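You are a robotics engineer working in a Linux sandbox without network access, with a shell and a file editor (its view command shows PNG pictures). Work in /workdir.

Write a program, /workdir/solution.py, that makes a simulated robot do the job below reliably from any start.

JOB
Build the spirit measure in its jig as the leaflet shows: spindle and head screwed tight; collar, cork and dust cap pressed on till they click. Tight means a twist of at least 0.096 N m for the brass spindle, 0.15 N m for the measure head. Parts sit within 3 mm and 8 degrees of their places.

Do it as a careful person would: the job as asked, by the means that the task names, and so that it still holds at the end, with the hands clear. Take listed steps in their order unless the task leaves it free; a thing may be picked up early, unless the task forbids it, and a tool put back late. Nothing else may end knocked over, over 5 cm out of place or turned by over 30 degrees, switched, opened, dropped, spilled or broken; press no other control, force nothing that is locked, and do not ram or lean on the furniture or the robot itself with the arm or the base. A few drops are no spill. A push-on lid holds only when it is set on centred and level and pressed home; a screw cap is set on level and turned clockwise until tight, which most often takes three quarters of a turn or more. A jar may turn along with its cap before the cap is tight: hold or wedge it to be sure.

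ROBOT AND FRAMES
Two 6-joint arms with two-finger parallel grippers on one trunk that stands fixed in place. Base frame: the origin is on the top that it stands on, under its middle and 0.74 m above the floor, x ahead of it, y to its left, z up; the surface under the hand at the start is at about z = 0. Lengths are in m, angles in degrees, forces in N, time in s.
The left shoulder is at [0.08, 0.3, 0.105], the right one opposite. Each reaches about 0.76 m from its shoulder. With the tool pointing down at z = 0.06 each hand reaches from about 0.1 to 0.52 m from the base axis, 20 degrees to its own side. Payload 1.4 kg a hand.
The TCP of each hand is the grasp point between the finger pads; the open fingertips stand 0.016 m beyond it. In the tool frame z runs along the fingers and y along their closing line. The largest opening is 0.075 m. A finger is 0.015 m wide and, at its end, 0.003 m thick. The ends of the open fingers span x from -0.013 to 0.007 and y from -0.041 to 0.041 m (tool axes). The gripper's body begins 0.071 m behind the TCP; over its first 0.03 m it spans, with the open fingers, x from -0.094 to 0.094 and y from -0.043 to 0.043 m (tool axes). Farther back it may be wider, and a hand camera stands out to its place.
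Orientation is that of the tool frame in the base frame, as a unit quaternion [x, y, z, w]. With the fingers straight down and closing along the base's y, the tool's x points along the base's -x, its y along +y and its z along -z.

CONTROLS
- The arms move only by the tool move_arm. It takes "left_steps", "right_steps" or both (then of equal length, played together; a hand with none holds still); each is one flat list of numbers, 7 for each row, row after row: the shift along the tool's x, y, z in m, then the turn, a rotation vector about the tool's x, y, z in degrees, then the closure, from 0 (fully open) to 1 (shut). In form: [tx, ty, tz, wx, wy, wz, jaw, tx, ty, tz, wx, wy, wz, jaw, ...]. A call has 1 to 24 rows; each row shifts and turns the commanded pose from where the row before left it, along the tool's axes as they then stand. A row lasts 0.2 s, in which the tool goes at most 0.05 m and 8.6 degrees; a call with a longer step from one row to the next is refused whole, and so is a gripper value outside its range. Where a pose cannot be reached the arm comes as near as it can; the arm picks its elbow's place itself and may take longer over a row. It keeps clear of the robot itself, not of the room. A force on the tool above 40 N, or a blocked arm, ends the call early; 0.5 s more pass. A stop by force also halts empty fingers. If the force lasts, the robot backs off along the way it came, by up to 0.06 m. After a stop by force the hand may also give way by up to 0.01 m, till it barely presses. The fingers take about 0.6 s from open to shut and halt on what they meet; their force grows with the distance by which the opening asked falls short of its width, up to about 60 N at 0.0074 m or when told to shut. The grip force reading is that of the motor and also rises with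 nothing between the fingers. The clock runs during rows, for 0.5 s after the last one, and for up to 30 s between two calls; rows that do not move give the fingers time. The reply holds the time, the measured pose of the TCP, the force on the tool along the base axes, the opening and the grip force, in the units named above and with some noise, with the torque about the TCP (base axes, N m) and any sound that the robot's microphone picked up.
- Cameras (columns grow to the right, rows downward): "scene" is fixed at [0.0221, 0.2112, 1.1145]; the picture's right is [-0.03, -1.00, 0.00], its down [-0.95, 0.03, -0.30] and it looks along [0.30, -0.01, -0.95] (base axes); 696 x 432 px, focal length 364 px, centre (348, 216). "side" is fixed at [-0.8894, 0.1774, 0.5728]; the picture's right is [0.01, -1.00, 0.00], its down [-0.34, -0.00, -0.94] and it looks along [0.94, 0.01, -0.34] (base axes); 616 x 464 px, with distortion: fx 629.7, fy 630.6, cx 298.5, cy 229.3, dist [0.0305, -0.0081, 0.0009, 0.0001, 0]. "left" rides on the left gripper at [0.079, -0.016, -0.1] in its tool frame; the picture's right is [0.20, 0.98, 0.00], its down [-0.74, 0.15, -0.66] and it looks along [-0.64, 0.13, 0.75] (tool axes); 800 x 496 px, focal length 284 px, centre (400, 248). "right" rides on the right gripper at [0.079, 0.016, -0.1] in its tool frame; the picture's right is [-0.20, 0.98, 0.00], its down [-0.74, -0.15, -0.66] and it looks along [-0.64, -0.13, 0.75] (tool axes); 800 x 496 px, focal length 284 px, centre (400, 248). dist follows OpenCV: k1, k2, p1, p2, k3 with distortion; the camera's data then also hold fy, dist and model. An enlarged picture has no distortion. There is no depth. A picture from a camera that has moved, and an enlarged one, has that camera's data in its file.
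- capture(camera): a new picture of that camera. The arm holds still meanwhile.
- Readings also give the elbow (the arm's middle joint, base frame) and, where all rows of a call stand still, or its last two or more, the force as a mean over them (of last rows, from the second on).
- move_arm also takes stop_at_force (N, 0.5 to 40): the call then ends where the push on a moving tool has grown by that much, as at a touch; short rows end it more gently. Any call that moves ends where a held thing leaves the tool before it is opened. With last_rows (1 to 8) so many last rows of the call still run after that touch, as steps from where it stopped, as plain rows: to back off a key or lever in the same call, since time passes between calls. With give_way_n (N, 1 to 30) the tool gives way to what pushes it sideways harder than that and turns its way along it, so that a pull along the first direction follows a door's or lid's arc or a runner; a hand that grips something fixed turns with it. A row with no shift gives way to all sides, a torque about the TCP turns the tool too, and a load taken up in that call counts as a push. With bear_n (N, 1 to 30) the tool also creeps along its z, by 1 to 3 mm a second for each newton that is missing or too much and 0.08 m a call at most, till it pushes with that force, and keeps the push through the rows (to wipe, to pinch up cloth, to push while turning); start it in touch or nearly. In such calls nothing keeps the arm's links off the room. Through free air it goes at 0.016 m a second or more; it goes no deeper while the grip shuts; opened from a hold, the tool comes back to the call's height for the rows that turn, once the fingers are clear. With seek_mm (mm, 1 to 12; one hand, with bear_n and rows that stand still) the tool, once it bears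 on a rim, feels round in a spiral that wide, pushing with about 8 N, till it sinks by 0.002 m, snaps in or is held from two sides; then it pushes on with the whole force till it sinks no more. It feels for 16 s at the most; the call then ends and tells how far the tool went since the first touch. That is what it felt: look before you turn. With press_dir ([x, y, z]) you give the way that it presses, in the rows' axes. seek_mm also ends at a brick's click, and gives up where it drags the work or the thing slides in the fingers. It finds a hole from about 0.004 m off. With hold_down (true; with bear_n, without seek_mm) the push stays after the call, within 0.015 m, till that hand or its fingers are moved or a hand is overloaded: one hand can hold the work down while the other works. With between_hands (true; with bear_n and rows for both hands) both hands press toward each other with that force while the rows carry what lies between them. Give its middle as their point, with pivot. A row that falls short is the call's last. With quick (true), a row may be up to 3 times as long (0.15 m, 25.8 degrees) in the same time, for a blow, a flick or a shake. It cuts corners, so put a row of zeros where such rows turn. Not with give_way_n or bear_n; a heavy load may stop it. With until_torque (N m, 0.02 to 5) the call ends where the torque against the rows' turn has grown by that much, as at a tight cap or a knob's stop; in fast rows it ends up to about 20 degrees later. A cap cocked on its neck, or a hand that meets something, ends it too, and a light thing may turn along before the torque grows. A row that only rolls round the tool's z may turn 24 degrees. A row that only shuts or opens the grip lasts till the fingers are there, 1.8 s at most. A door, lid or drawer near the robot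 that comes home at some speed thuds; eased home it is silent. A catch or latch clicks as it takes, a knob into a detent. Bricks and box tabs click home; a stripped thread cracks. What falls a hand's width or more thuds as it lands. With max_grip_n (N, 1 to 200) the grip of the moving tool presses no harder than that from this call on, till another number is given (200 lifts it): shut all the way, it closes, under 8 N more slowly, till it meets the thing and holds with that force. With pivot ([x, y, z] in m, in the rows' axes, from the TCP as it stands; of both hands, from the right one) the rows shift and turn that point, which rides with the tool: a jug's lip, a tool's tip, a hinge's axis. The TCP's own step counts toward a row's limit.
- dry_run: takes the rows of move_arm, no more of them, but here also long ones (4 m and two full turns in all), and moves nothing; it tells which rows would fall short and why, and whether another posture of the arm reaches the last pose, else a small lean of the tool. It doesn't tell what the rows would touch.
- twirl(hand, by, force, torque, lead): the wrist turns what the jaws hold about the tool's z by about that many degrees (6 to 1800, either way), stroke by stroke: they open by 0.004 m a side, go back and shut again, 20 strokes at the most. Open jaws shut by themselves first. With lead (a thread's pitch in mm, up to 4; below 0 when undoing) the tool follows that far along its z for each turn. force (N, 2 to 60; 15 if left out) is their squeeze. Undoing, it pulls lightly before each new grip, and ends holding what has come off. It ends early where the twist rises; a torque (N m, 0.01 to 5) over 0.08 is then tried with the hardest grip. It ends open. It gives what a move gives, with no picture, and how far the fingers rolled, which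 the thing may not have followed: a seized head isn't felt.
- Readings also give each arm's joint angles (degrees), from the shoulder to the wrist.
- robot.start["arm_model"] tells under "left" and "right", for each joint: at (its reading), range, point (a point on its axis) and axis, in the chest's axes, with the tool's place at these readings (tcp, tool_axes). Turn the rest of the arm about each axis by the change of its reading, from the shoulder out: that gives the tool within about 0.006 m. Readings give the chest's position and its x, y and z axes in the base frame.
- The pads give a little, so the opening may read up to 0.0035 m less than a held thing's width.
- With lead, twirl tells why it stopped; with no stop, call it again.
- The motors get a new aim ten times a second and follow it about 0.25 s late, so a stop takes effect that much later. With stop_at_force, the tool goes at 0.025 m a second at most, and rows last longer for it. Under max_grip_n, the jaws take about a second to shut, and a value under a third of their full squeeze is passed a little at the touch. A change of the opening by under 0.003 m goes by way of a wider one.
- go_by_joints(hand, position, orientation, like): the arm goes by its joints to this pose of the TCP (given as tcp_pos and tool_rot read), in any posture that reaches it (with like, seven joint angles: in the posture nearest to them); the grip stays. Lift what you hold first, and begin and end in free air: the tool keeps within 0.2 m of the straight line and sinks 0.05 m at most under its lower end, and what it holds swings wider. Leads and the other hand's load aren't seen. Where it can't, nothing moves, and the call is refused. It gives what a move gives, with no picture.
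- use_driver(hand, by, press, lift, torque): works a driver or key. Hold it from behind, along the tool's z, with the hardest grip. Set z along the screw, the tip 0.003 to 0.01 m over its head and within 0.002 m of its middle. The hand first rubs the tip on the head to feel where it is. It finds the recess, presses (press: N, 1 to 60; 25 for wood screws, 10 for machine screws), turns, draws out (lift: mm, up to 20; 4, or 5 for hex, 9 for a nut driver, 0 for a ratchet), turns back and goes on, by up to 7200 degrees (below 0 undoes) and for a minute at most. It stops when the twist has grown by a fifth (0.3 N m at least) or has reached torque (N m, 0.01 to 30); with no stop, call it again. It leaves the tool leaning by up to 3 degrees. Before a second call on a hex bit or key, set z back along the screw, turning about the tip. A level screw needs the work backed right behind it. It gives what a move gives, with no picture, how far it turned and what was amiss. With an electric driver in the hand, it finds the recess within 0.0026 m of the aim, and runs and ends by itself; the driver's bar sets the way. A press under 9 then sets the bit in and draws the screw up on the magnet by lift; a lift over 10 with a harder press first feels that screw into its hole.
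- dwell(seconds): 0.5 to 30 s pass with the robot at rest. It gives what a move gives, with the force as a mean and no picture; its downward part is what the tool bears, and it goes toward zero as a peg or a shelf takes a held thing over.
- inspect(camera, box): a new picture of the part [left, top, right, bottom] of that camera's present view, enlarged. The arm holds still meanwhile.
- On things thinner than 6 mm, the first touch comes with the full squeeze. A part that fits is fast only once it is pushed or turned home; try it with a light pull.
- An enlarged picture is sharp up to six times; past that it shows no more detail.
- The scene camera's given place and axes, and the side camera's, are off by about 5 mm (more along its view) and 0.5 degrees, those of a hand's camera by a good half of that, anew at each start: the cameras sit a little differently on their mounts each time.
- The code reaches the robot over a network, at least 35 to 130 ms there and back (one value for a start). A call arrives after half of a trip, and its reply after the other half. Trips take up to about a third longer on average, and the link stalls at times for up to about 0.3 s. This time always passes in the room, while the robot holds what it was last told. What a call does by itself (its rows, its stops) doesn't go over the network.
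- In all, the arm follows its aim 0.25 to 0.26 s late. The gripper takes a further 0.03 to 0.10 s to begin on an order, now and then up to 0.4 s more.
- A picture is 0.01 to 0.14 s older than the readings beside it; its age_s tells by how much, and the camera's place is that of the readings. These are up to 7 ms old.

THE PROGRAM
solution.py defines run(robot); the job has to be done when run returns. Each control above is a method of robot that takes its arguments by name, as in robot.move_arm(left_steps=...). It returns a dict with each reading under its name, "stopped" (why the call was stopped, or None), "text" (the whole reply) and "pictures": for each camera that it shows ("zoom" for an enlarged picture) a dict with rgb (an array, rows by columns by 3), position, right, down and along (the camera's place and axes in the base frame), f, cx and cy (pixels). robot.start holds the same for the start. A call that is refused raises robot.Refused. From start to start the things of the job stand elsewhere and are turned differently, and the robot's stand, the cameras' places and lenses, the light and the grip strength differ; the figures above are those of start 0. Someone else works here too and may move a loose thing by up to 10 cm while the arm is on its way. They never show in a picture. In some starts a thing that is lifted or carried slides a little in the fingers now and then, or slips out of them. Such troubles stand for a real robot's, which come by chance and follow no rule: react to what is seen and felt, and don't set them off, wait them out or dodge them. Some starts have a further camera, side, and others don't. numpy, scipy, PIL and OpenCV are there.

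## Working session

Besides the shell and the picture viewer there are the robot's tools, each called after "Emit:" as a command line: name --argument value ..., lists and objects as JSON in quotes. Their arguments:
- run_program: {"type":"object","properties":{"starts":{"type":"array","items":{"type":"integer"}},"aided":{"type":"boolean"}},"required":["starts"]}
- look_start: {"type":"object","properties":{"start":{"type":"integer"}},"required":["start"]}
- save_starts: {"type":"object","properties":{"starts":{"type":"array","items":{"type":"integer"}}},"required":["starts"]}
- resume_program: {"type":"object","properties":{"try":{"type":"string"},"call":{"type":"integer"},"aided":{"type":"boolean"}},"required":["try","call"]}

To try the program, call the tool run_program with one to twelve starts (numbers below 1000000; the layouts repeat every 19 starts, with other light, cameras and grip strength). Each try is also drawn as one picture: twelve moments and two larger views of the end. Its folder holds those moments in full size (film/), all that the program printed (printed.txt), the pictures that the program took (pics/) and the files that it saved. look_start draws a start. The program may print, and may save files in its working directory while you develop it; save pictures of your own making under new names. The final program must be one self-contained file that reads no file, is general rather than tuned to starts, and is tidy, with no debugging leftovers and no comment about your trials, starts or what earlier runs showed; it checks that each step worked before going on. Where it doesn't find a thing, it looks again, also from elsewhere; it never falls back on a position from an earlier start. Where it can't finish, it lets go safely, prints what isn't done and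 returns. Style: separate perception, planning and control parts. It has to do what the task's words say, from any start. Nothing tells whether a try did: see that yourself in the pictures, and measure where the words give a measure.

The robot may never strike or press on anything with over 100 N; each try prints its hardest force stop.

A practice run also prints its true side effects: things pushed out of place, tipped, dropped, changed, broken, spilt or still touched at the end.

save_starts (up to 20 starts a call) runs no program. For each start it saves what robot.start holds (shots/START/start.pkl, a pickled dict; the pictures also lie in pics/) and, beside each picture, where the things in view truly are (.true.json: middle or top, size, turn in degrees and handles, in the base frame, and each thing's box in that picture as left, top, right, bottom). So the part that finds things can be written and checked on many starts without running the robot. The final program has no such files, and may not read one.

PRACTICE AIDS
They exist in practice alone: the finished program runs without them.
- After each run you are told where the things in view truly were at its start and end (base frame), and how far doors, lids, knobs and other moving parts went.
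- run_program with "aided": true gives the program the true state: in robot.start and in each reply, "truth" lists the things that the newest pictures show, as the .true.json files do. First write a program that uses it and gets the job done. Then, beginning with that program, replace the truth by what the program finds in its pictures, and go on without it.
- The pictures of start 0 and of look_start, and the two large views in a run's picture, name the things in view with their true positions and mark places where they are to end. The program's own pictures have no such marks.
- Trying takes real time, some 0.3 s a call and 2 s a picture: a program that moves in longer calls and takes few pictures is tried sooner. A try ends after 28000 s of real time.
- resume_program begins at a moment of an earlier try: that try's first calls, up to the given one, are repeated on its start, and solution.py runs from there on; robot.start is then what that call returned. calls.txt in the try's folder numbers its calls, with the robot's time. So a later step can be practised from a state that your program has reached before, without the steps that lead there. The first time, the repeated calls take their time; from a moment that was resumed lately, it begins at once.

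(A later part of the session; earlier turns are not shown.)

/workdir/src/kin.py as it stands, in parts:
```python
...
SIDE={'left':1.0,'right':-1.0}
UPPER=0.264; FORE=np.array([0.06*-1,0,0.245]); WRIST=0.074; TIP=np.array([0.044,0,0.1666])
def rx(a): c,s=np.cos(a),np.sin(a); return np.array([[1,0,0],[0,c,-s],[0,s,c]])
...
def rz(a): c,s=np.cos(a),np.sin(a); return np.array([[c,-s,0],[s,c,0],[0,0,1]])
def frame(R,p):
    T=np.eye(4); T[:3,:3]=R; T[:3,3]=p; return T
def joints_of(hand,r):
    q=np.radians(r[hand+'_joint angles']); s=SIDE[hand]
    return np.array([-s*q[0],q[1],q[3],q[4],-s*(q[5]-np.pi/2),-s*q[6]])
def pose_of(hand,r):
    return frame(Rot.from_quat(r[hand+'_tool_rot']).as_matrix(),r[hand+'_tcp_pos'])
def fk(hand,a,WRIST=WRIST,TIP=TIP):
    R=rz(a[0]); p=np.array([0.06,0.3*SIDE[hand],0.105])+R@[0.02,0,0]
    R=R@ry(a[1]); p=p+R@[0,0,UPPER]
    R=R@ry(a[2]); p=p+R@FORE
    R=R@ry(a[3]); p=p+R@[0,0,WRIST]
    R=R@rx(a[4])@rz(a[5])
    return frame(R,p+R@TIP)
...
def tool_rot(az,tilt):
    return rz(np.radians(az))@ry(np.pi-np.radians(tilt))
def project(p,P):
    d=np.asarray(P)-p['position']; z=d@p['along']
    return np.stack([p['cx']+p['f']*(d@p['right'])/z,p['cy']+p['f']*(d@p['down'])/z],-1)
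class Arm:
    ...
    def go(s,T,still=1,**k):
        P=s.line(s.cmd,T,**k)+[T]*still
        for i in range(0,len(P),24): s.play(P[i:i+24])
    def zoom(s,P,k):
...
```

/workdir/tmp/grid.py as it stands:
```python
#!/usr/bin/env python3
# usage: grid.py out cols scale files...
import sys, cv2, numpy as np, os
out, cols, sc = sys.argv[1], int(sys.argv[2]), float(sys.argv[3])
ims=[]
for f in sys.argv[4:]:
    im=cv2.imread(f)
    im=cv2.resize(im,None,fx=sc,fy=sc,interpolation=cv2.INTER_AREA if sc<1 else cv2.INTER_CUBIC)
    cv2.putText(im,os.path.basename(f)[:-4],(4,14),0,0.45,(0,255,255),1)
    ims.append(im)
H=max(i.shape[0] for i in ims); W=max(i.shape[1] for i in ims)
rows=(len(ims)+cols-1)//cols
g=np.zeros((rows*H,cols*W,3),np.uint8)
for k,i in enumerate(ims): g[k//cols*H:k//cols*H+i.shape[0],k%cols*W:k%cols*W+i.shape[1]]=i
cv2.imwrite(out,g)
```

Emit:
run_program --starts '[4,23,42]'

```text
start 4: the program ran to its end; ended at 33 s after 39 calls; force stops 0; side effects: none; picture: runs/005_start4/film.png
truly, at the start (base frame, m): push bar middle [0.432, 0.032, 0.025], turned -139.0 degrees; return spring middle [0.204, -0.044, 0.009], turned -30.0 degrees; chrome housing middle [0.261, 0.321, 0.011], turned -65.0 degrees; red seal middle [0.266, 0.13, 0.015], turned -98.0 degrees; sight tube middle [0.244, -0.356, 0.017], turned 100.0 degrees; green seal middle [0.276, 0.204, 0.015], turned -98.0 degrees; brass spindle middle [0.259, -0.169, 0.027], turned -167.0 degrees; measure head middle [0.35, -0.202, 0.031], turned 87.0 degrees; copper collar middle [0.394, -0.098, 0.006], turned 32.0 degrees; tapered cork middle [0.297, -0.314, 0.014], turned 86.0 degrees; dust cap middle [0.249, -0.063, 0.007], turned -151.0 degrees; seal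 rest middle [0.271, 0.167, 0.006], turned -98.0 degrees; leaflet middle [0.6, 0.031, 0.133], turned -92.0 degrees
truly, at the end (base frame, m): push bar middle [0.432, 0.032, 0.025], turned -139.0 degrees; return spring middle [0.204, -0.044, 0.009], turned -30.0 degrees; chrome housing middle [0.261, 0.321, 0.011], turned -65.0 degrees; red seal middle [0.266, 0.13, 0.015], turned -98.0 degrees; sight tube middle [0.244, -0.356, 0.017], turned 100.0 degrees; green seal middle [0.276, 0.204, 0.015], turned -98.0 degrees; brass spindle middle [0.259, -0.169, 0.027], turned -167.0 degrees; measure head middle [0.35, -0.202, 0.031], turned 87.0 degrees; copper collar middle [0.394, -0.098, 0.006], turned 32.0 degrees; tapered cork middle [0.297, -0.314, 0.014], turned 86.0 degrees; dust cap middle [0.249, -0.063, 0.007], turned -151.0 degrees; seal rest middle [0.271, 0.167, 0.006], turned -98.0 degrees; leaflet middle [0.6, 0.031, 0.133], turned -92.0 degrees
[44.09 21.87 84.02 74.11 -0.   -0.  ] [-0.19 -1.07  1.28 -1.01 -0.7  -0.7 ] 3.2
[ 44.09   0.97 103.97  60.06  -0.    -0.  ] [-0.09  0.33 -0.77  1.74 -0.5  -0.5 ] 4.5
[ 44.09 -17.17 122.49  44.68  -0.     0.  ] [ 0.01  0.57 -0.89  1.92 -0.2  -0.2 ] 5.8
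[ 44.09 -20.24 110.78  59.45  -0.     0.  ] [-0.09  0.34  0.72 -1.45 -0.2  -0.3 ] 7.1
[ 40.96   9.43  96.72  65.45  -5.45 -32.73] [ 0.24 -0.83  1.28 -1.45  0.85  1.03] 9.0
[ 44.64  19.14  87.75  73.1   -0.   -59.45] [-0.54 -1.04  0.95 -1.2  -1.4   1.25] 10.6
[ 44.73  18.7   88.35  72.95  -0.   -89.36] [-0.43 -0.6   0.35 -1.05 -1.2   1.26] 12.3
[ 34.08   4.41 100.3   63.5  -16.27 -53.32] [ 0.22  1.49 -1.    1.6   0.87 -1.48] 14.6
[52.95  8.72 97.62 63.78  1.53  8.73] [-0.35 -1.12  0.98 -1.28 -1.33 -1.63] 16.7
[35.23  8.72 97.62 63.78 -1.53 -8.73] [ 0.27 -1.22  1.38 -1.38  1.03  1.03] 18.2
[47.22  9.43 96.72 65.45  5.45 32.73] [-0.32 -1.23  1.28 -1.35 -1.15 -1.33] 19.9
[43.54 19.14 87.75 73.1   0.   59.45] [ 0.36 -1.24  1.15 -1.4   1.   -1.35] 21.6
[43.45 18.7  88.35 72.95  0.   89.36] [ 0.35 -0.8   0.55 -1.15  0.9  -1.36] 23.3
[ 54.1    4.41 100.3   63.5   16.27  53.32] [-0.6   1.19 -1.    1.5  -1.27  1.18] 25.7
[ 44.09   2.12 108.06  69.82  -0.    -0.  ] [ 0.51  0.98 -0.76 -0.92  0.9   1.2 ] 28.0
[44.09 21.87 84.02 74.11 -0.   -0.  ] [ 0.21 -1.17  0.98 -1.31  0.8   0.5 ] 29.5
[44.09 29.62 81.87 68.51 -0.    0.  ] [ 0.21 -1.02  0.73  1.69  0.8   0.5 ] 30.8
[44.09 21.87 84.02 74.11 -0.   -0.  ] [ 0.21  0.93 -0.62 -1.31  0.8   0.5 ] 32.1
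time_s: 33.0
left_tcp_pos: [0.3989, 0.2926, 0.1159]
left_tool_rot: [-0.002, 1.0, -0.01, -0.001]
left_wrist_force: [0.0, -0.5, 1.0]
left_wrist_torque: [0.02, -0.03, -0.01]
left_gripper_width: 0.075
left_finger_force: 0.0
left_joint angles: [0.6, 24.9, 0.0, 76.2, 78.9, 88.9, 0.9]
left_elbow: [0.1895, 0.299, 0.3451]
right_tcp_pos: [0.2999, -0.0679, 0.0971]
right_tool_rot: [-0.374, 0.927, -0.004, 0.01]
right_wrist_force: [1.4, 2.1, 0.1]
right_wrist_torque: [0.02, -0.14, -0.04]
right_gripper_width: 0.0749
right_finger_force: 0.0
right_joint angles: [44.4, 22.8, 0.0, 83.4, 73.0, 90.8, 0.5]
right_elbow: [0.1461, -0.2152, 0.349]
chest position: [-0.0001, 0.0001, 0.1051]
chest axes: [[1.0, 0.0, 0.0], [0.0, 1.0, 0.0], [0.0, 0.0, 1.0]] 32.1
taken ['stopped', 'text', 'taken', 'pictures']

start 23: the program ran to its end; ended at 32 s after 39 calls; force stops 0; side effects: none; picture: runs/005_start23/film.png
truly, at the start (base frame, m): push bar middle [0.432, 0.032, 0.025], turned -139.0 degrees; return spring middle [0.204, -0.044, 0.009], turned -30.0 degrees; chrome housing middle [0.261, 0.321, 0.011], turned -65.0 degrees; red seal middle [0.266, 0.13, 0.015], turned -98.0 degrees; sight tube middle [0.244, -0.356, 0.017], turned 100.0 degrees; green seal middle [0.276, 0.204, 0.015], turned -98.0 degrees; brass spindle middle [0.259, -0.169, 0.027], turned -167.0 degrees; measure head middle [0.35, -0.202, 0.031], turned 87.0 degrees; copper collar middle [0.394, -0.098, 0.006], turned 32.0 degrees; tapered cork middle [0.297, -0.314, 0.014], turned 86.0 degrees; dust cap middle [0.249, -0.063, 0.007], turned -151.0 degrees; seal rest middle [0.271, 0.167, 0.006], turned -98.0 degrees; leaflet middle [0.6, 0.031, 0.133], turned -92.0 degrees
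truly, at the end (base frame, m): push bar middle [0.432, 0.032, 0.025], turned -139.0 degrees; return spring middle [0.204, -0.044, 0.009], turned -30.0 degrees; chrome housing middle [0.261, 0.321, 0.011], turned -65.0 degrees; red seal middle [0.266, 0.13, 0.015], turned -98.0 degrees; sight tube middle [0.244, -0.356, 0.017], turned 100.0 degrees; green seal middle [0.276, 0.204, 0.015], turned -98.0 degrees; brass spindle middle [0.259, -0.169, 0.027], turned -167.0 degrees; measure head middle [0.35, -0.202, 0.031], turned 87.0 degrees; copper collar middle [0.394, -0.098, 0.006], turned 32.0 degrees; tapered cork middle [0.297, -0.314, 0.014], turned 86.0 degrees; dust cap middle [0.249, -0.063, 0.007], turned -151.0 degrees; seal rest middle [0.271, 0.167, 0.006], turned -98.0 degrees; leaflet middle [0.6, 0.031, 0.133], turned -92.0 degrees
[44.09 21.87 84.02 74.11 -0.   -0.  ] [-0.19 -1.47  1.78 -1.01 -0.8  -0.9 ] 3.1
[ 44.09   0.97 103.97  60.06  -0.    -0.  ] [-0.09  0.53 -1.17  1.84 -0.6  -0.7 ] 4.4
[ 44.09 -17.17 122.49  44.68  -0.     0.  ] [ 0.01  0.47 -0.79  1.72 -0.3  -0.4 ] 5.6
[ 44.09 -20.24 110.78  59.45  -0.     0.  ] [-0.09  0.34  0.92 -1.65 -0.3  -0.4 ] 6.9
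[ 40.96   9.43  96.72  65.45  -5.45 -32.73] [ 0.24 -1.03  1.38 -1.45  0.85  1.03] 8.7
[ 44.64  19.14  87.75  73.1   -0.   -59.45] [-0.54 -1.34  1.15 -1.3  -1.3   1.15] 10.3
[ 44.73  18.7   88.35  72.95  -0.   -89.36] [-0.43 -0.9   0.55 -1.05 -1.2   1.06] 11.9
[ 34.08   4.41 100.3   63.5  -16.27 -53.32] [ 0.32  1.39 -1.    1.4   0.97 -1.38] 14.1
[52.95  8.72 97.62 63.78  1.53  8.73] [-0.45 -1.22  1.48 -1.48 -1.23 -1.73] 16.1
[35.23  8.72 97.62 63.78 -1.53 -8.73] [ 0.37 -1.22  1.38 -1.48  1.23  1.33] 17.6
[47.22  9.43 96.72 65.45  5.45 32.73] [-0.32 -1.23  1.18 -1.35 -1.25 -1.43] 19.2
[43.54 19.14 87.75 73.1   0.   59.45] [ 0.56 -1.24  1.15 -1.2   1.2  -1.25] 20.8
[43.45 18.7  88.35 72.95  0.   89.36] [ 0.25 -0.8   0.55 -0.95  1.   -1.26] 22.4
[ 54.1    4.41 100.3   63.5   16.27  53.32] [-0.4   1.29 -0.8   1.4  -1.07  1.08] 24.6
[ 44.09   2.12 108.06  69.82  -0.    -0.  ] [ 0.21  0.88 -0.46 -1.42  1.    1.2 ] 26.8
[44.09 21.87 84.02 74.11 -0.   -0.  ] [ 0.11 -1.47  1.58 -1.81  0.9   0.7 ] 28.2
[44.09 29.62 81.87 68.51 -0.    0.  ] [ 0.11 -1.22  1.43  0.99  0.9   0.7 ] 29.4
[44.09 21.87 84.02 74.11 -0.   -0.  ] [ 0.01  1.03 -0.72 -1.31  0.9   0.7 ] 30.6
time_s: 31.5
left_tcp_pos: [0.3985, 0.2925, 0.1156]
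left_tool_rot: [-0.003, 1.0, -0.01, -0.001]
left_wrist_force: [-0.2, -0.6, -0.2]
left_wrist_torque: [-0.04, 0.0, -0.01]
left_gripper_width: 0.075
left_finger_force: 0.0
left_joint angles: [0.6, 24.9, 0.0, 76.3, 78.9, 88.9, 0.9]
left_elbow: [0.1922, 0.3001, 0.3468]
right_tcp_pos: [0.3011, -0.0672, 0.0964]
right_tool_rot: [-0.371, 0.928, -0.004, 0.011]
right_wrist_force: [1.9, 2.3, 0.1]
right_wrist_torque: [0.01, -0.19, -0.04]
right_gripper_width: 0.0752
right_finger_force: 0.1
right_joint angles: [44.3, 22.9, 0.0, 83.2, 72.8, 90.9, 0.7]
right_elbow: [0.1468, -0.2138, 0.348]
chest position: [0.0001, -0.0, 0.1051]
chest axes: [[1.0, 0.0, 0.0], [0.0, 1.0, 0.0], [0.0, 0.0, 1.0]] 30.6
taken ['stopped', 'text', 'taken', 'pictures']

start 42: the program ran to its end; ended at 32 s after 39 calls; force stops 0; side effects: none; picture: runs/005_start42/film.png
truly, at the start (base frame, m): push bar middle [0.432, 0.032, 0.025], turned -139.0 degrees; return spring middle [0.204, -0.044, 0.009], turned -30.0 degrees; chrome housing middle [0.261, 0.321, 0.011], turned -65.0 degrees; red seal middle [0.266, 0.13, 0.015], turned -98.0 degrees; sight tube middle [0.244, -0.356, 0.017], turned 100.0 degrees; green seal middle [0.276, 0.204, 0.015], turned -98.0 degrees; brass spindle middle [0.259, -0.169, 0.027], turned -167.0 degrees; measure head middle [0.35, -0.202, 0.031], turned 87.0 degrees; copper collar middle [0.394, -0.098, 0.006], turned 32.0 degrees; tapered cork middle [0.297, -0.314, 0.014], turned 86.0 degrees; dust cap middle [0.249, -0.063, 0.007], turned -151.0 degrees; seal rest middle [0.271, 0.167, 0.006], turned -98.0 degrees; leaflet middle [0.6, 0.031, 0.133], turned -92.0 degrees
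truly, at the end (base frame, m): push bar middle [0.432, 0.032, 0.025], turned -139.0 degrees; return spring middle [0.204, -0.044, 0.009], turned -30.0 degrees; chrome housing middle [0.261, 0.321, 0.011], turned -65.0 degrees; red seal middle [0.266, 0.13, 0.015], turned -98.0 degrees; sight tube middle [0.244, -0.356, 0.017], turned 100.0 degrees; green seal middle [0.276, 0.204, 0.015], turned -98.0 degrees; brass spindle middle [0.259, -0.169, 0.027], turned -167.0 degrees; measure head middle [0.35, -0.202, 0.031], turned 87.0 degrees; copper collar middle [0.394, -0.098, 0.006], turned 32.0 degrees; tapered cork middle [0.297, -0.314, 0.014], turned 86.0 degrees; dust cap middle [0.249, -0.063, 0.007], turned -151.0 degrees; seal rest middle [0.271, 0.167, 0.006], turned -98.0 degrees; leaflet middle [0.6, 0.031, 0.133], turned -92.0 degrees
[44.09 21.87 84.02 74.11 -0.   -0.  ] [-0.19 -1.47  1.98 -1.31 -0.7  -0.8 ] 3.2
[ 44.09   0.97 103.97  60.06  -0.    -0.  ] [ 0.01  0.33 -0.47  1.64 -0.5  -0.5 ] 4.4
[ 44.09 -17.17 122.49  44.68  -0.     0.  ] [-0.09  0.57 -0.89  1.82 -0.3  -0.3 ] 5.7
[ 44.09 -20.24 110.78  59.45  -0.     0.  ] [-0.09  0.34  0.92 -1.75 -0.3  -0.3 ] 6.9
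[ 40.96   9.43  96.72  65.45  -5.45 -32.73] [ 0.24 -0.93  1.38 -1.55  0.85  1.03] 8.7
[ 44.64  19.14  87.75  73.1   -0.   -59.45] [-0.54 -1.44  1.45 -1.6  -1.2   1.35] 10.4
[ 44.73  18.7   88.35  72.95  -0.   -89.36] [-0.43 -1.    0.85 -1.45 -1.    1.26] 12.0
[ 34.08   4.41 100.3   63.5  -16.27 -53.32] [ 0.42  1.09 -0.6   1.2   1.27 -1.08] 14.3
[52.95  8.72 97.62 63.78  1.53  8.73] [-0.35 -1.32  1.58 -1.48 -1.33 -1.53] 16.3
[35.23  8.72 97.62 63.78 -1.53 -8.73] [ 0.17 -1.02  1.18 -1.28  1.23  1.23] 17.7
[47.22  9.43 96.72 65.45  5.45 32.73] [-0.42 -1.03  1.18 -1.25 -1.25 -1.53] 19.4
[43.54 19.14 87.75 73.1   0.   59.45] [ 0.46 -1.04  0.85 -1.1   1.2  -1.45] 21.0
[43.45 18.7  88.35 72.95  0.   89.36] [ 0.15 -0.6   0.25 -0.85  0.9  -1.46] 22.7
[ 54.1    4.41 100.3   63.5   16.27  53.32] [-0.4   1.39 -0.9   1.5  -1.17  1.18] 24.9
[ 44.09   2.12 108.06  69.82  -0.    -0.  ] [ 0.41  1.08 -0.86 -1.12  1.2   1.3 ] 27.1
[44.09 21.87 84.02 74.11 -0.   -0.  ] [ 0.21 -1.37  1.48 -1.51  1.1   0.6 ] 28.6
[44.09 29.62 81.87 68.51 -0.    0.  ] [ 0.21 -1.32  1.33  1.19  1.1   0.6 ] 29.8
[44.09 21.87 84.02 74.11 -0.   -0.  ] [ 0.21  1.03 -0.72 -1.41  1.1   0.6 ] 31.1
time_s: 31.9
left_tcp_pos: [0.3988, 0.2926, 0.1159]
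left_tool_rot: [-0.003, 1.0, -0.01, -0.001]
left_wrist_force: [-0.6, -0.1, -0.1]
left_wrist_torque: [0.01, -0.03, -0.01]
left_gripper_width: 0.0748
left_finger_force: 0.1
left_joint angles: [0.6, 24.9, 0.0, 76.3, 78.9, 88.9, 0.9]
left_elbow: [0.1926, 0.2989, 0.3443]
right_tcp_pos: [0.3009, -0.0675, 0.0965]
right_tool_rot: [-0.373, 0.928, -0.006, 0.012]
right_wrist_force: [3.9, 1.9, 0.6]
right_wrist_torque: [-0.04, -0.2, -0.04]
right_gripper_width: 0.0749
right_finger_force: 0.1
right_joint angles: [44.5, 22.9, 0.0, 83.3, 72.8, 91.1, 0.6]
right_elbow: [0.1491, -0.2153, 0.348]
chest position: [0.0002, -0.0001, 0.1049]
chest axes: [[1.0, 0.0, 0.0], [0.0, 1.0, 0.0], [0.0, 0.0, 1.0]] 31.1
taken ['stopped', 'text', 'taken', 'pictures']
```

```bash
cd /workdir; ls runs; ls runs/*_start23
```

```text
002_start17
004_start4
005_start23
005_start4
005_start42
calls.txt
film
film.png
log.pkl
pics
printed.txt
solution.py
```

```bash
cd /workdir; tmp/grid.py tmp/a.png 3 0.6 runs/005_start4/pics/0{03,07,11,15,17,27,31,35,39}_*.png; ls runs/005_start4/pics | head -20; cat > tmp/fitkin.py <<'EOF'
exec(open('src/kin.py').read())
from scipy.optimize import least_squares
np.set_printoptions(precision=5)
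rs=[]
for s in (4,23,42):
    rs+=[e for e in pickle.load(open(f'runs/005_start{s}/log.pkl','rb'))]
mv=[e['r'] for e in rs if 'path' in e]
def res(x):
    return np.concatenate([(fk('right',joints_of('right',r),x[0],x[1:4])[:3,3]-r['right_tcp_pos']) for r in mv])
o=least_squares(res,[.074,.044,0,.1666]); print(o.x,np.std(o.fun)*1000)
print(np.std([Rot.from_matrix(fk('right',joints_of('right',r))[:3,:3].T@pose_of('right',r)[:3,:3]).as_rotvec(degrees=True) for r in mv],0))
C=[]
for a,b in zip(rs[:-1],rs[1:]):
    if 'pic' in b:
        p=b['pic']; Tc=frame(np.stack([p['right'],p['down'],p['along']],1),p['position'])
        C.append(np.linalg.inv(pose_of('right',a['r']))@Tc)
C=np.array(C)
for k in range(3): print(C[18*k:18*k+18].mean(0)[:3],'\n',C[18*k:18*k+18].std(0)[:3,3])
print(rs[2]['r'])
EOF
python3 tmp/fitkin.py
```

```text
000_left.json
000_left.png
000_right.json
000_right.png
000_scene.json
000_scene.png
000_side.json
000_side.png
003_zoom.json
003_zoom.png
005_zoom.json
005_zoom.png
008_zoom.json
008_zoom.png
010_zoom.json
010_zoom.png
012_zoom.json
012_zoom.png
014_zoom.json
014_zoom.png
[ 0.07363  0.04398 -0.00001  0.16667] 0.2021786826870413
[0.05452 0.0652  0.06298]
[[-0.20301 -0.73946 -0.64187  0.0782 ]
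 [ 0.97918 -0.15424 -0.13198  0.01577]
 [-0.0014  -0.65529  0.75536 -0.10131]] 
 [0.00051 0.00047 0.00032]
[[-0.20277 -0.73919 -0.64226  0.0788 ]
 [ 0.97921 -0.15295 -0.13313  0.01547]
 [ 0.00017 -0.65591  0.75482 -0.10197]] 
 [0.0006  0.00047 0.00023]
[[-0.20191 -0.73868 -0.64309  0.0777 ]
 [ 0.9794  -0.1526  -0.1322   0.01653]
 [-0.00049 -0.65654  0.75428 -0.10169]] 
 [0.00051 0.00076 0.00039]
{'stopped': None, 'text': '2.00 times; it has an f, cx and cy of its own', '2.00 times; it has an f, cx and cy of its own': ''}[ WARN:0@0.019] global loadsave.cpp:275 findDecoder imread_('runs/005_start4/pics/007_*.png'): can't open/read file: check file path/integrity
Traceback (most recent call last):
  File "/workdir/tmp/grid.py", line 8, in <module>
    im=cv2.resize(im,None,fx=sc,fy=sc,interpolation=cv2.INTER_AREA if sc<1 else cv2.INTER_CUBIC)
cv2.error: OpenCV(4.12.0) /io/opencv/modules/imgproc/src/resize.cpp:4208: error: (-215:Assertion failed) !ssize.empty() in function 'resize'
```

View /workdir/tmp/a.png

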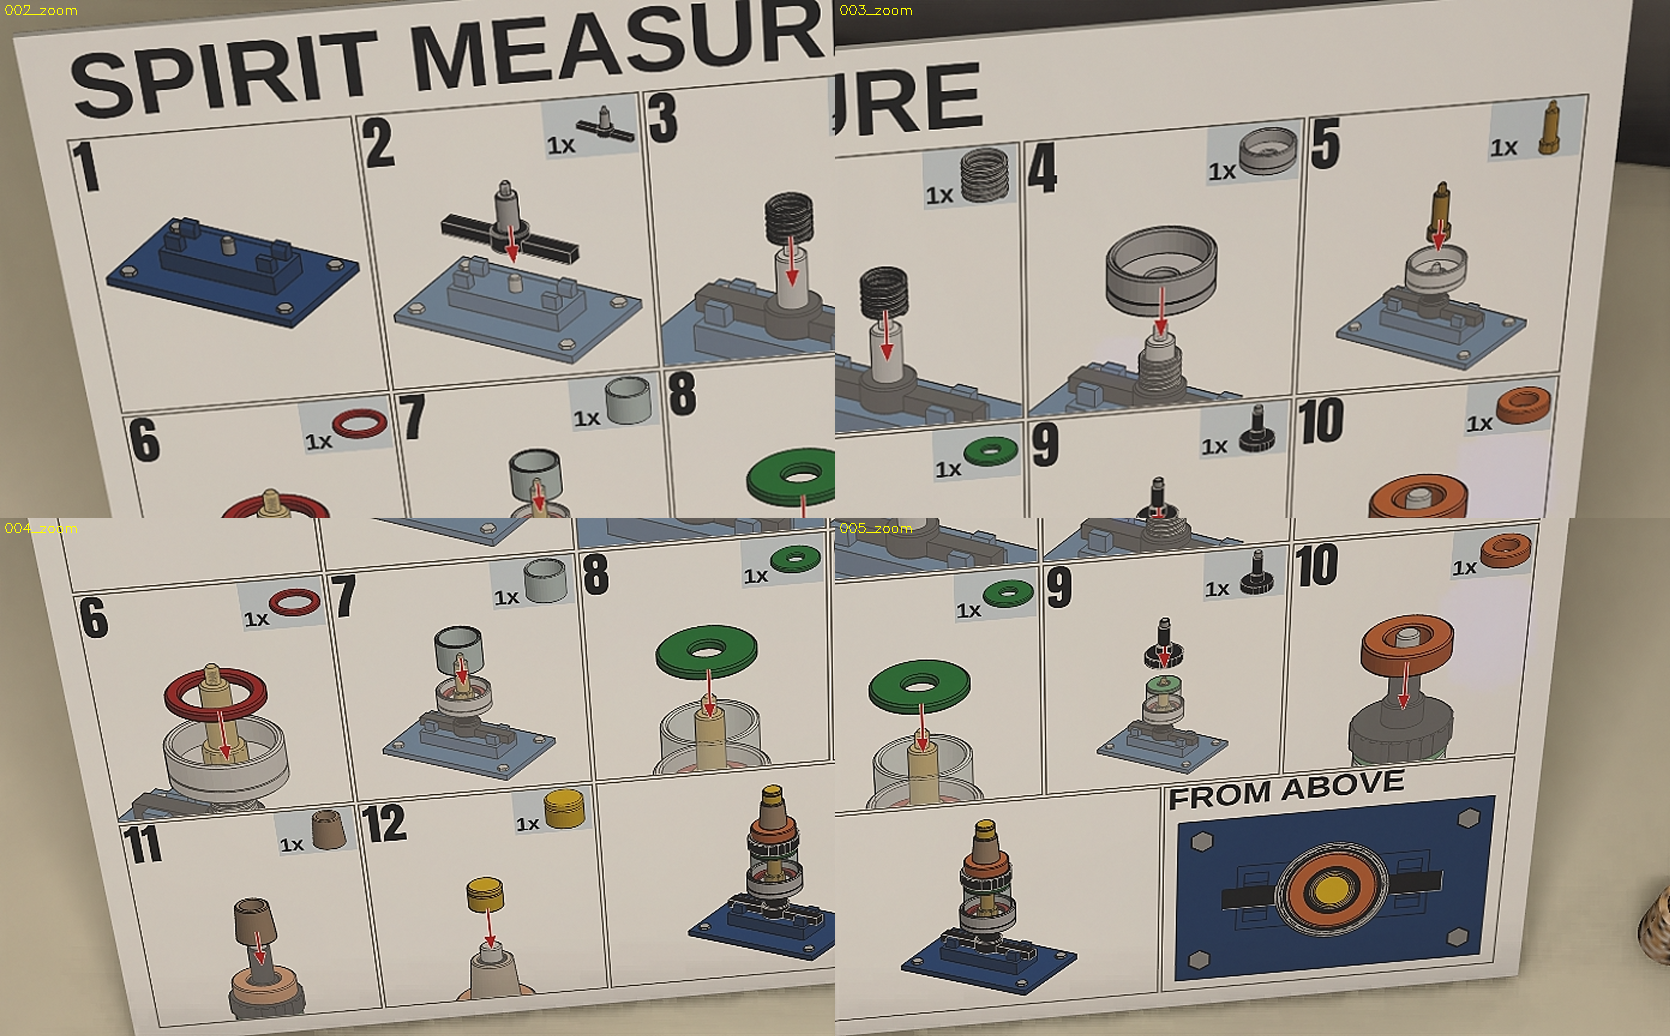

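```bash
cd /workdir; tmp/grid.py tmp/a.png 3 0.6 $(ls runs/005_start4/pics/*zoom.png | awk 'NR%2==1')
```

```text
(no output)
```

View /workdir/tmp/a.png

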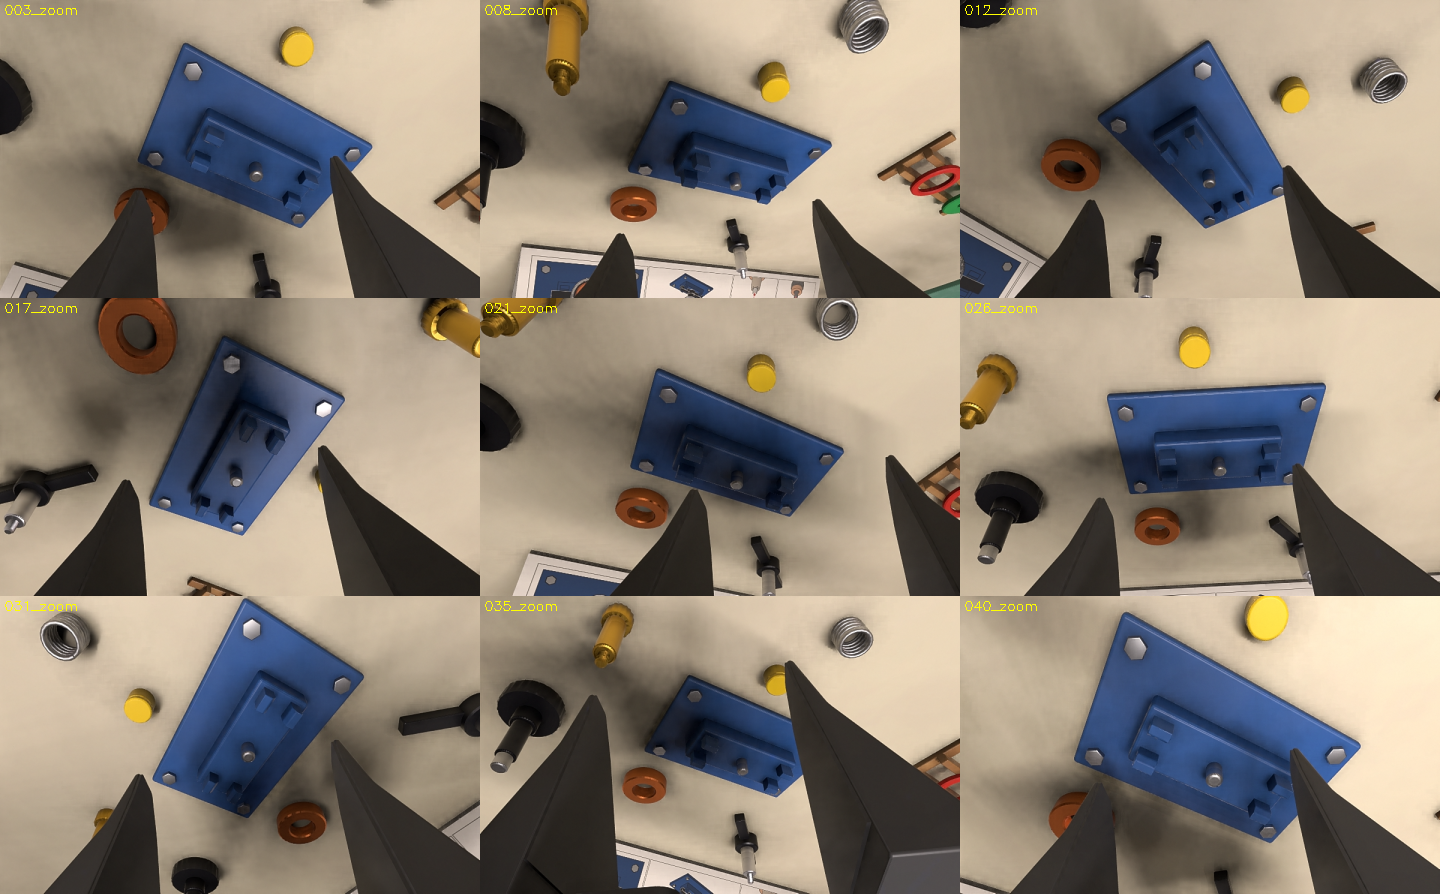

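```bash
cd /workdir; sed -i 's/WRIST=0.074; TIP=np.array(\[0.044,0,0.1666\])/WRIST=0.0736; TIP=np.array([0.044,0,0.1667])/' src/kin.py
cat > tmp/exp2.py <<'EOF'
def run(robot):
    tr={t['name']:np.array(t['centre']) for t in robot.start['truth']}
    A=Arm(robot,'right'); B=Arm(robot,'left')
    J=np.array([0.316,-0.052,0.01])
    def shots(A,names):
        A.robot.dwell(seconds=1)
        for n in names:
            if n=='jig': A.zoom(J,2.5); A.log[-1]['name']=n; continue
            p=A.zoom(tr[n],3); 
            A.zoom(tr[n],5.9) if 0 else None
            A.log[-1]['name']=n
    def wide(A):
        r=robot.capture(camera=A.hand); A.log.append(dict(pic=r['pictures'][A.hand],name='wide'))
    A.go(frame(tool_rot(10,10),[0.33,-0.28,0.15]))
    for az,tilt,p,names in [(44,20,[0.27,-0.10,0.085],['jig','dust cap','return spring','copper collar','push bar']),
                         (30,30,[0.29,-0.21,0.10],['jig','brass spindle','measure head']),
                         (40,35,[0.37,-0.02,0.09],['jig','push bar','copper collar']),
                         (0,20,[0.25,-0.33,0.10],['jig','sight tube','tapered cork','measure head']),
                         (-30,0,[0.25,-0.35,0.08],['sight tube','tapered cork']),
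                         (0,20,[0.33,-0.28,0.12],[])]:
        A.go(frame(tool_rot(az,tilt),p)); wide(A); shots(A,names)
    B.go(frame(tool_rot(0,10),[0.33,0.3,0.13]))
    for az,tilt,p,names in [(0,0,[0.27,0.32,0.06],['chrome housing']),(0,25,[0.25,0.32,0.07],['chrome housing']),(-30,15,[0.27,0.17,0.08],['jig','red seal','green seal'])]:
        B.go(frame(tool_rot(az,tilt),p)); wide(B); shots(B,names)
    sc=robot.start['pictures']['scene']; B.go(frame(tool_rot(40,10),[0.33,0.5,0.13])); A.go(frame(tool_rot(-40,10),[0.3,-0.55,0.13]))
    S=[]
    for n,P in list(tr.items())+[('jig',J)]:
        if n in('leaflet','seal rest'): continue
        u=project(sc,P); r=robot.inspect(camera='scene',box=[int(u[0]-58),int(u[1]-36),int(u[0]+58),int(u[1]+36)])
        S.append(dict(pic=r['pictures']['zoom'],name=n))
    pickle.dump((A.log,B.log,S,tr),open('log.pkl','wb'))
EOF
cat src/kin.py tmp/exp2.py > solution.py
```

```text
(no output)
```

Emit:
run_program --starts '[4]' --aided true

```text
start 4: the program ran to its end; ended at 42 s after 65 calls; force stops 0; side effects: none; picture: runs/006_start4/film.png
truly, at the start (base frame, m): push bar middle [0.432, 0.032, 0.025], turned -139.0 degrees; return spring middle [0.204, -0.044, 0.009], turned -30.0 degrees; chrome housing middle [0.261, 0.321, 0.011], turned -65.0 degrees; red seal middle [0.266, 0.13, 0.015], turned -98.0 degrees; sight tube middle [0.244, -0.356, 0.017], turned 100.0 degrees; green seal middle [0.276, 0.204, 0.015], turned -98.0 degrees; brass spindle middle [0.259, -0.169, 0.027], turned -167.0 degrees; measure head middle [0.35, -0.202, 0.031], turned 87.0 degrees; copper collar middle [0.394, -0.098, 0.006], turned 32.0 degrees; tapered cork middle [0.297, -0.314, 0.014],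 turned 86.0 degrees; dust cap middle [0.249, -0.063, 0.007], turned -151.0 degrees; seal rest middle [0.271, 0.167, 0.006], turned -98.0 degrees; leaflet middle [0.6, 0.031, 0.133], turned -92.0 degrees
truly, at the end (base frame, m): push bar middle [0.432, 0.032, 0.025], turned -139.0 degrees; return spring middle [0.204, -0.044, 0.009], turned -30.0 degrees; chrome housing middle [0.261, 0.321, 0.011], turned -65.0 degrees; red seal middle [0.266, 0.13, 0.015], turned -98.0 degrees; sight tube middle [0.244, -0.356, 0.017], turned 100.0 degrees; green seal middle [0.276, 0.204, 0.015], turned -98.0 degrees; brass spindle middle [0.259, -0.169, 0.027], turned -167.0 degrees; measure head middle [0.35, -0.202, 0.031], turned 87.0 degrees; copper collar middle [0.394, -0.098, 0.006], turned 32.0 degrees; tapered cork middle [0.297, -0.314, 0.014], turned 86.0 degrees; dust cap middle [0.249, -0.063, 0.007], turned -151.0 degrees; seal rest middle [0.271, 0.167, 0.006], turned -98.0 degrees
```

```bash
cd /workdir; cat > tmp/v1.py <<'EOF'
exec(open('src/kin.py').read())
A,B,S,tr=pickle.load(open('runs/006_start4/log.pkl','rb'))
def virt(p,P,half=0.035,n=330):
    a=P-p['position']; d=np.linalg.norm(a); a/=d
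    r=np.cross(a,[0,0,1]); r/=np.linalg.norm(r); dn=np.cross(a,r)
    f=n/2/half*d
    K=np.array([[p['f'],0,p['cx']],[0,p['f'],p['cy']],[0,0,1]]); Kv=np.array([[f,0,n/2],[0,f,n/2],[0,0,1]])
    H=K@np.stack([p['right'],p['down'],p['along']])@np.stack([r,dn,a],1)@np.linalg.inv(Kv)
    return cv2.warpPerspective(p['rgb'],H,(n,n),flags=cv2.INTER_CUBIC|cv2.WARP_INVERSE_MAP)
ims=[]
for e in A+B:
    if e.get('name') in tr:
        im=virt(e['pic'],tr[e['name']],0.045); cv2.putText(im,e['name'],(3,12),0,.4,(0,0,255)); ims.append(im)
while len(ims)%5: ims.append(ims[0]*0)
cv2.imwrite('tmp/a.png',np.vstack([np.hstack(ims[i:i+5]) for i in range(0,len(ims),5)])[...,::-1])
EOF
python3 tmp/v1.py
```

```text
(no output)
```

View /workdir/tmp/a.png

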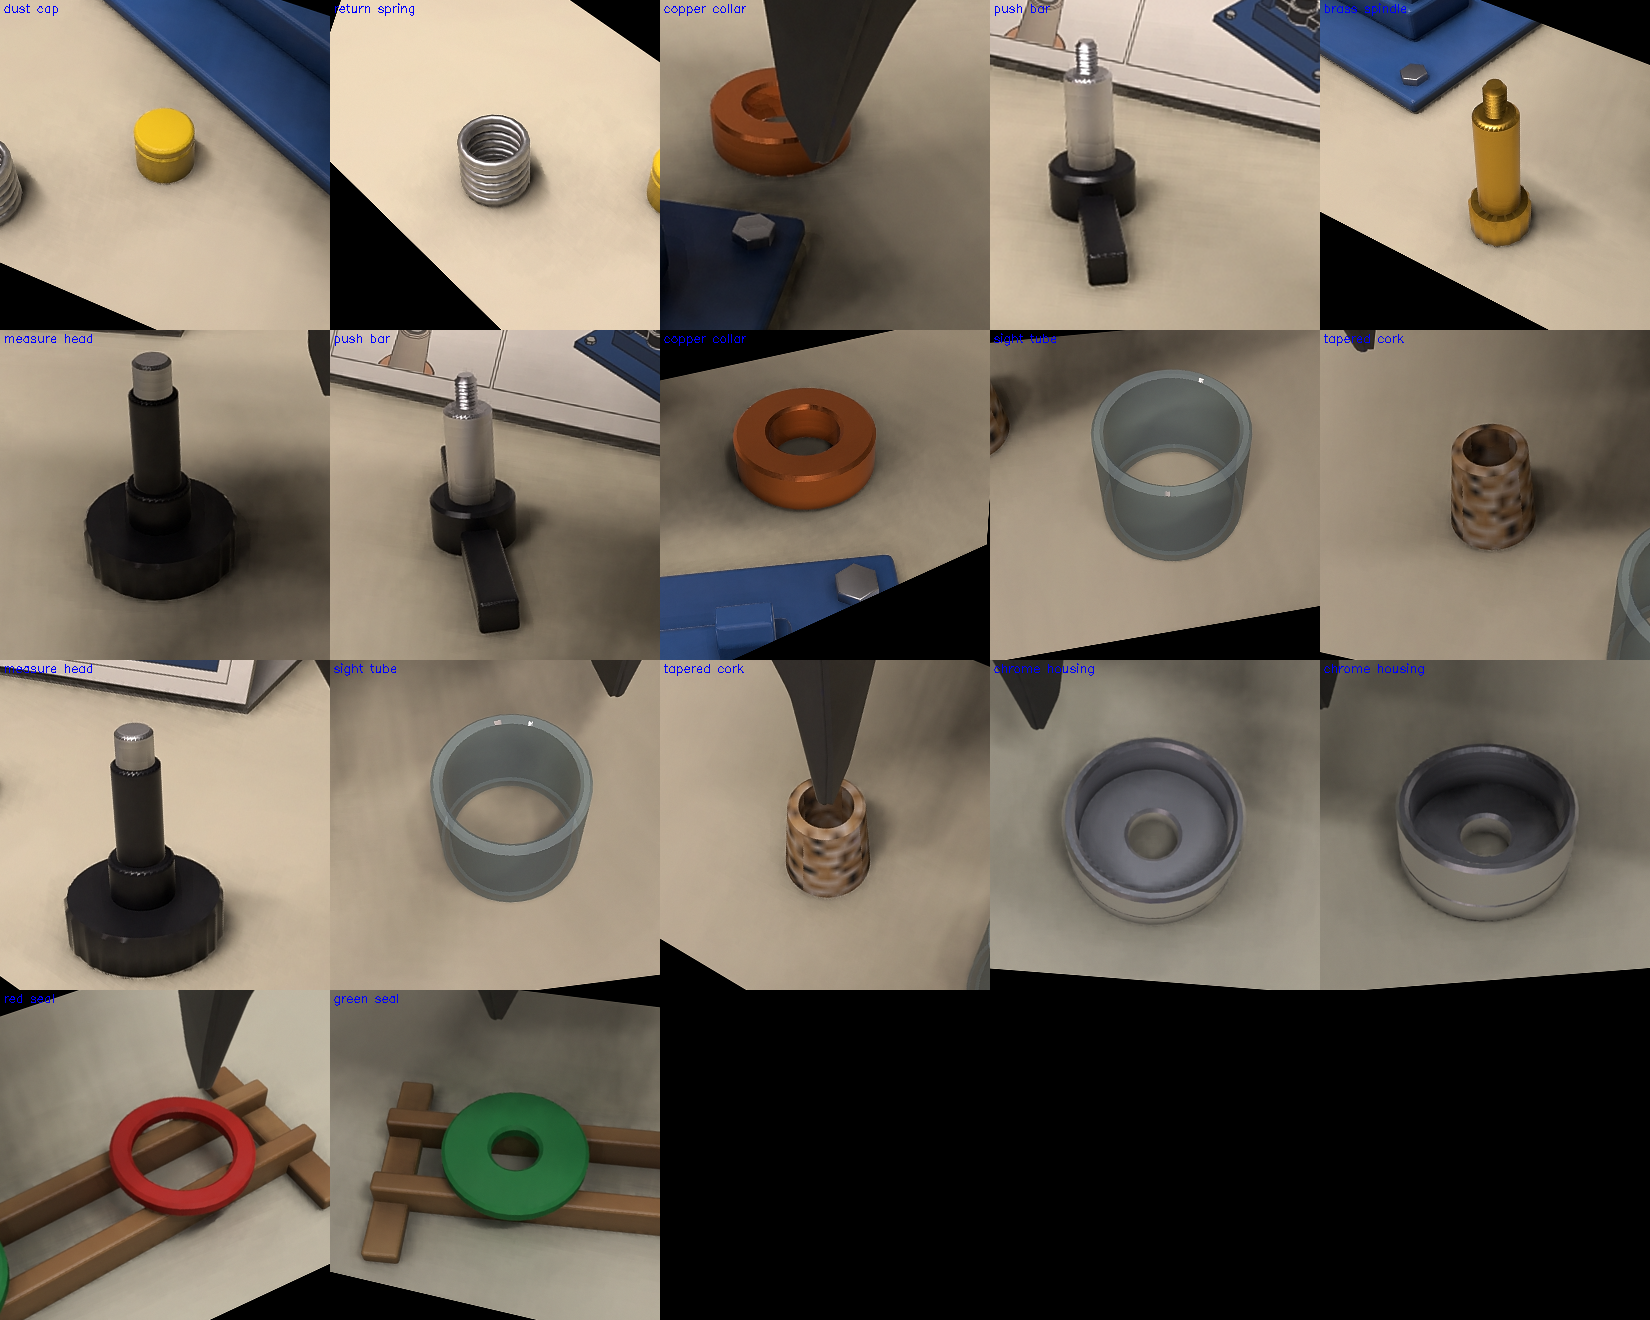

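```bash
cd /workdir; cat > tmp/v2.py <<'EOF'
exec(open('tmp/v1.py').read().split('ims=[]')[0])
J=np.array([0.316,-0.052,0.01])
ims=[virt(e['pic'],J,0.075,800)[150:650] for e in A if e.get('name')=='jig'][:2]
cv2.imwrite('tmp/a.png',np.hstack(ims)[...,::-1])
p=[s for s in S if s['name']=='jig'][0]['pic']
import json
def topview(p,c,z,half,n,yaw=0):
    g=(np.arange(n)-n/2)/n*2*half; X,Y=np.meshgrid(g,-g)
    P=np.stack([X,Y,0*X],-1)@rz(yaw).T+[c[0],c[1],z]
    u=project(p,P).astype(np.float32); return cv2.remap(p['rgb'],u[...,0],u[...,1],cv2.INTER_CUBIC)
hsv=cv2.cvtColor(p['rgb'],cv2.COLOR_RGB2HSV)
m=((hsv[...,0]>98)&(hsv[...,0]<120)&(hsv[...,1]>90)).astype(np.uint8)
v,u=np.nonzero(m)
r=p['along']+np.outer((u-p['cx'])/p['f'],p['right'])+np.outer((v-p['cy'])/p['f'],p['down'])
P=p['position']+r*((0.004-p['position'][2])/r[:,2])[:,None]
print(cv2.minAreaRect((P[:,:2]*1000).astype(np.float32)))
for s in S:
    p=s['pic']
    if s['name'] in('red seal','green seal','dust cap','copper collar'):
        hsv=cv2.cvtColor(p['rgb'],cv2.COLOR_RGB2HSV)
        h={'red seal':(176,3),'green seal':(50,80),'dust cap':(18,32),'copper collar':(6,14)}[s['name']]
        m=((hsv[...,0]>=h[0])&(hsv[...,0]<=h[1]) if h[0]<h[1] else (hsv[...,0]>=h[0])|(hsv[...,0]<=h[1]))&(hsv[...,1]>140)
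        n,lab,st,c=cv2.connectedComponentsWithStats(m.astype(np.uint8)); i=1+np.argmin(np.linalg.norm(c[1:]-[348,216],axis=1)+1e4*(st[1:,4]<300))
        v,u=np.nonzero(lab==i)
        r=p['along']+np.outer((u-p['cx'])/p['f'],p['right'])+np.outer((v-p['cy'])/p['f'],p['down'])
        P=p['position']+r*((tr[s['name']][2]-p['position'][2])/r[:,2])[:,None]
        print(s['name'],cv2.minAreaRect((P[:,:2]*1000).astype(np.float32)),tr[s['name']]*1000)
EOF
python3 tmp/v2.py
```

```text
((315.7142333984375, -52.880226135253906), (129.88552856445312, 80.27625274658203), 89.97753143310547)
red seal ((266.5877990722656, 127.7061538696289), (40.18376922607422, 39.5355339050293), 26.758838653564453) [266. 130.  15.]
green seal ((276.92694091796875, 201.00596618652344), (40.36029052734375, 39.30019760131836), 34.9810905456543) [276. 204.  15.]
copper collar ((395.15032958984375, -100.77616119384766), (37.994625091552734, 40.79559326171875), 62.71839904785156) [394. -98.   6.]
dust cap ((250.52127075195312, -66.29601287841797), (17.494848251342773, 16.105545043945312), 18.89863395690918) [249. -63.   7.]
```

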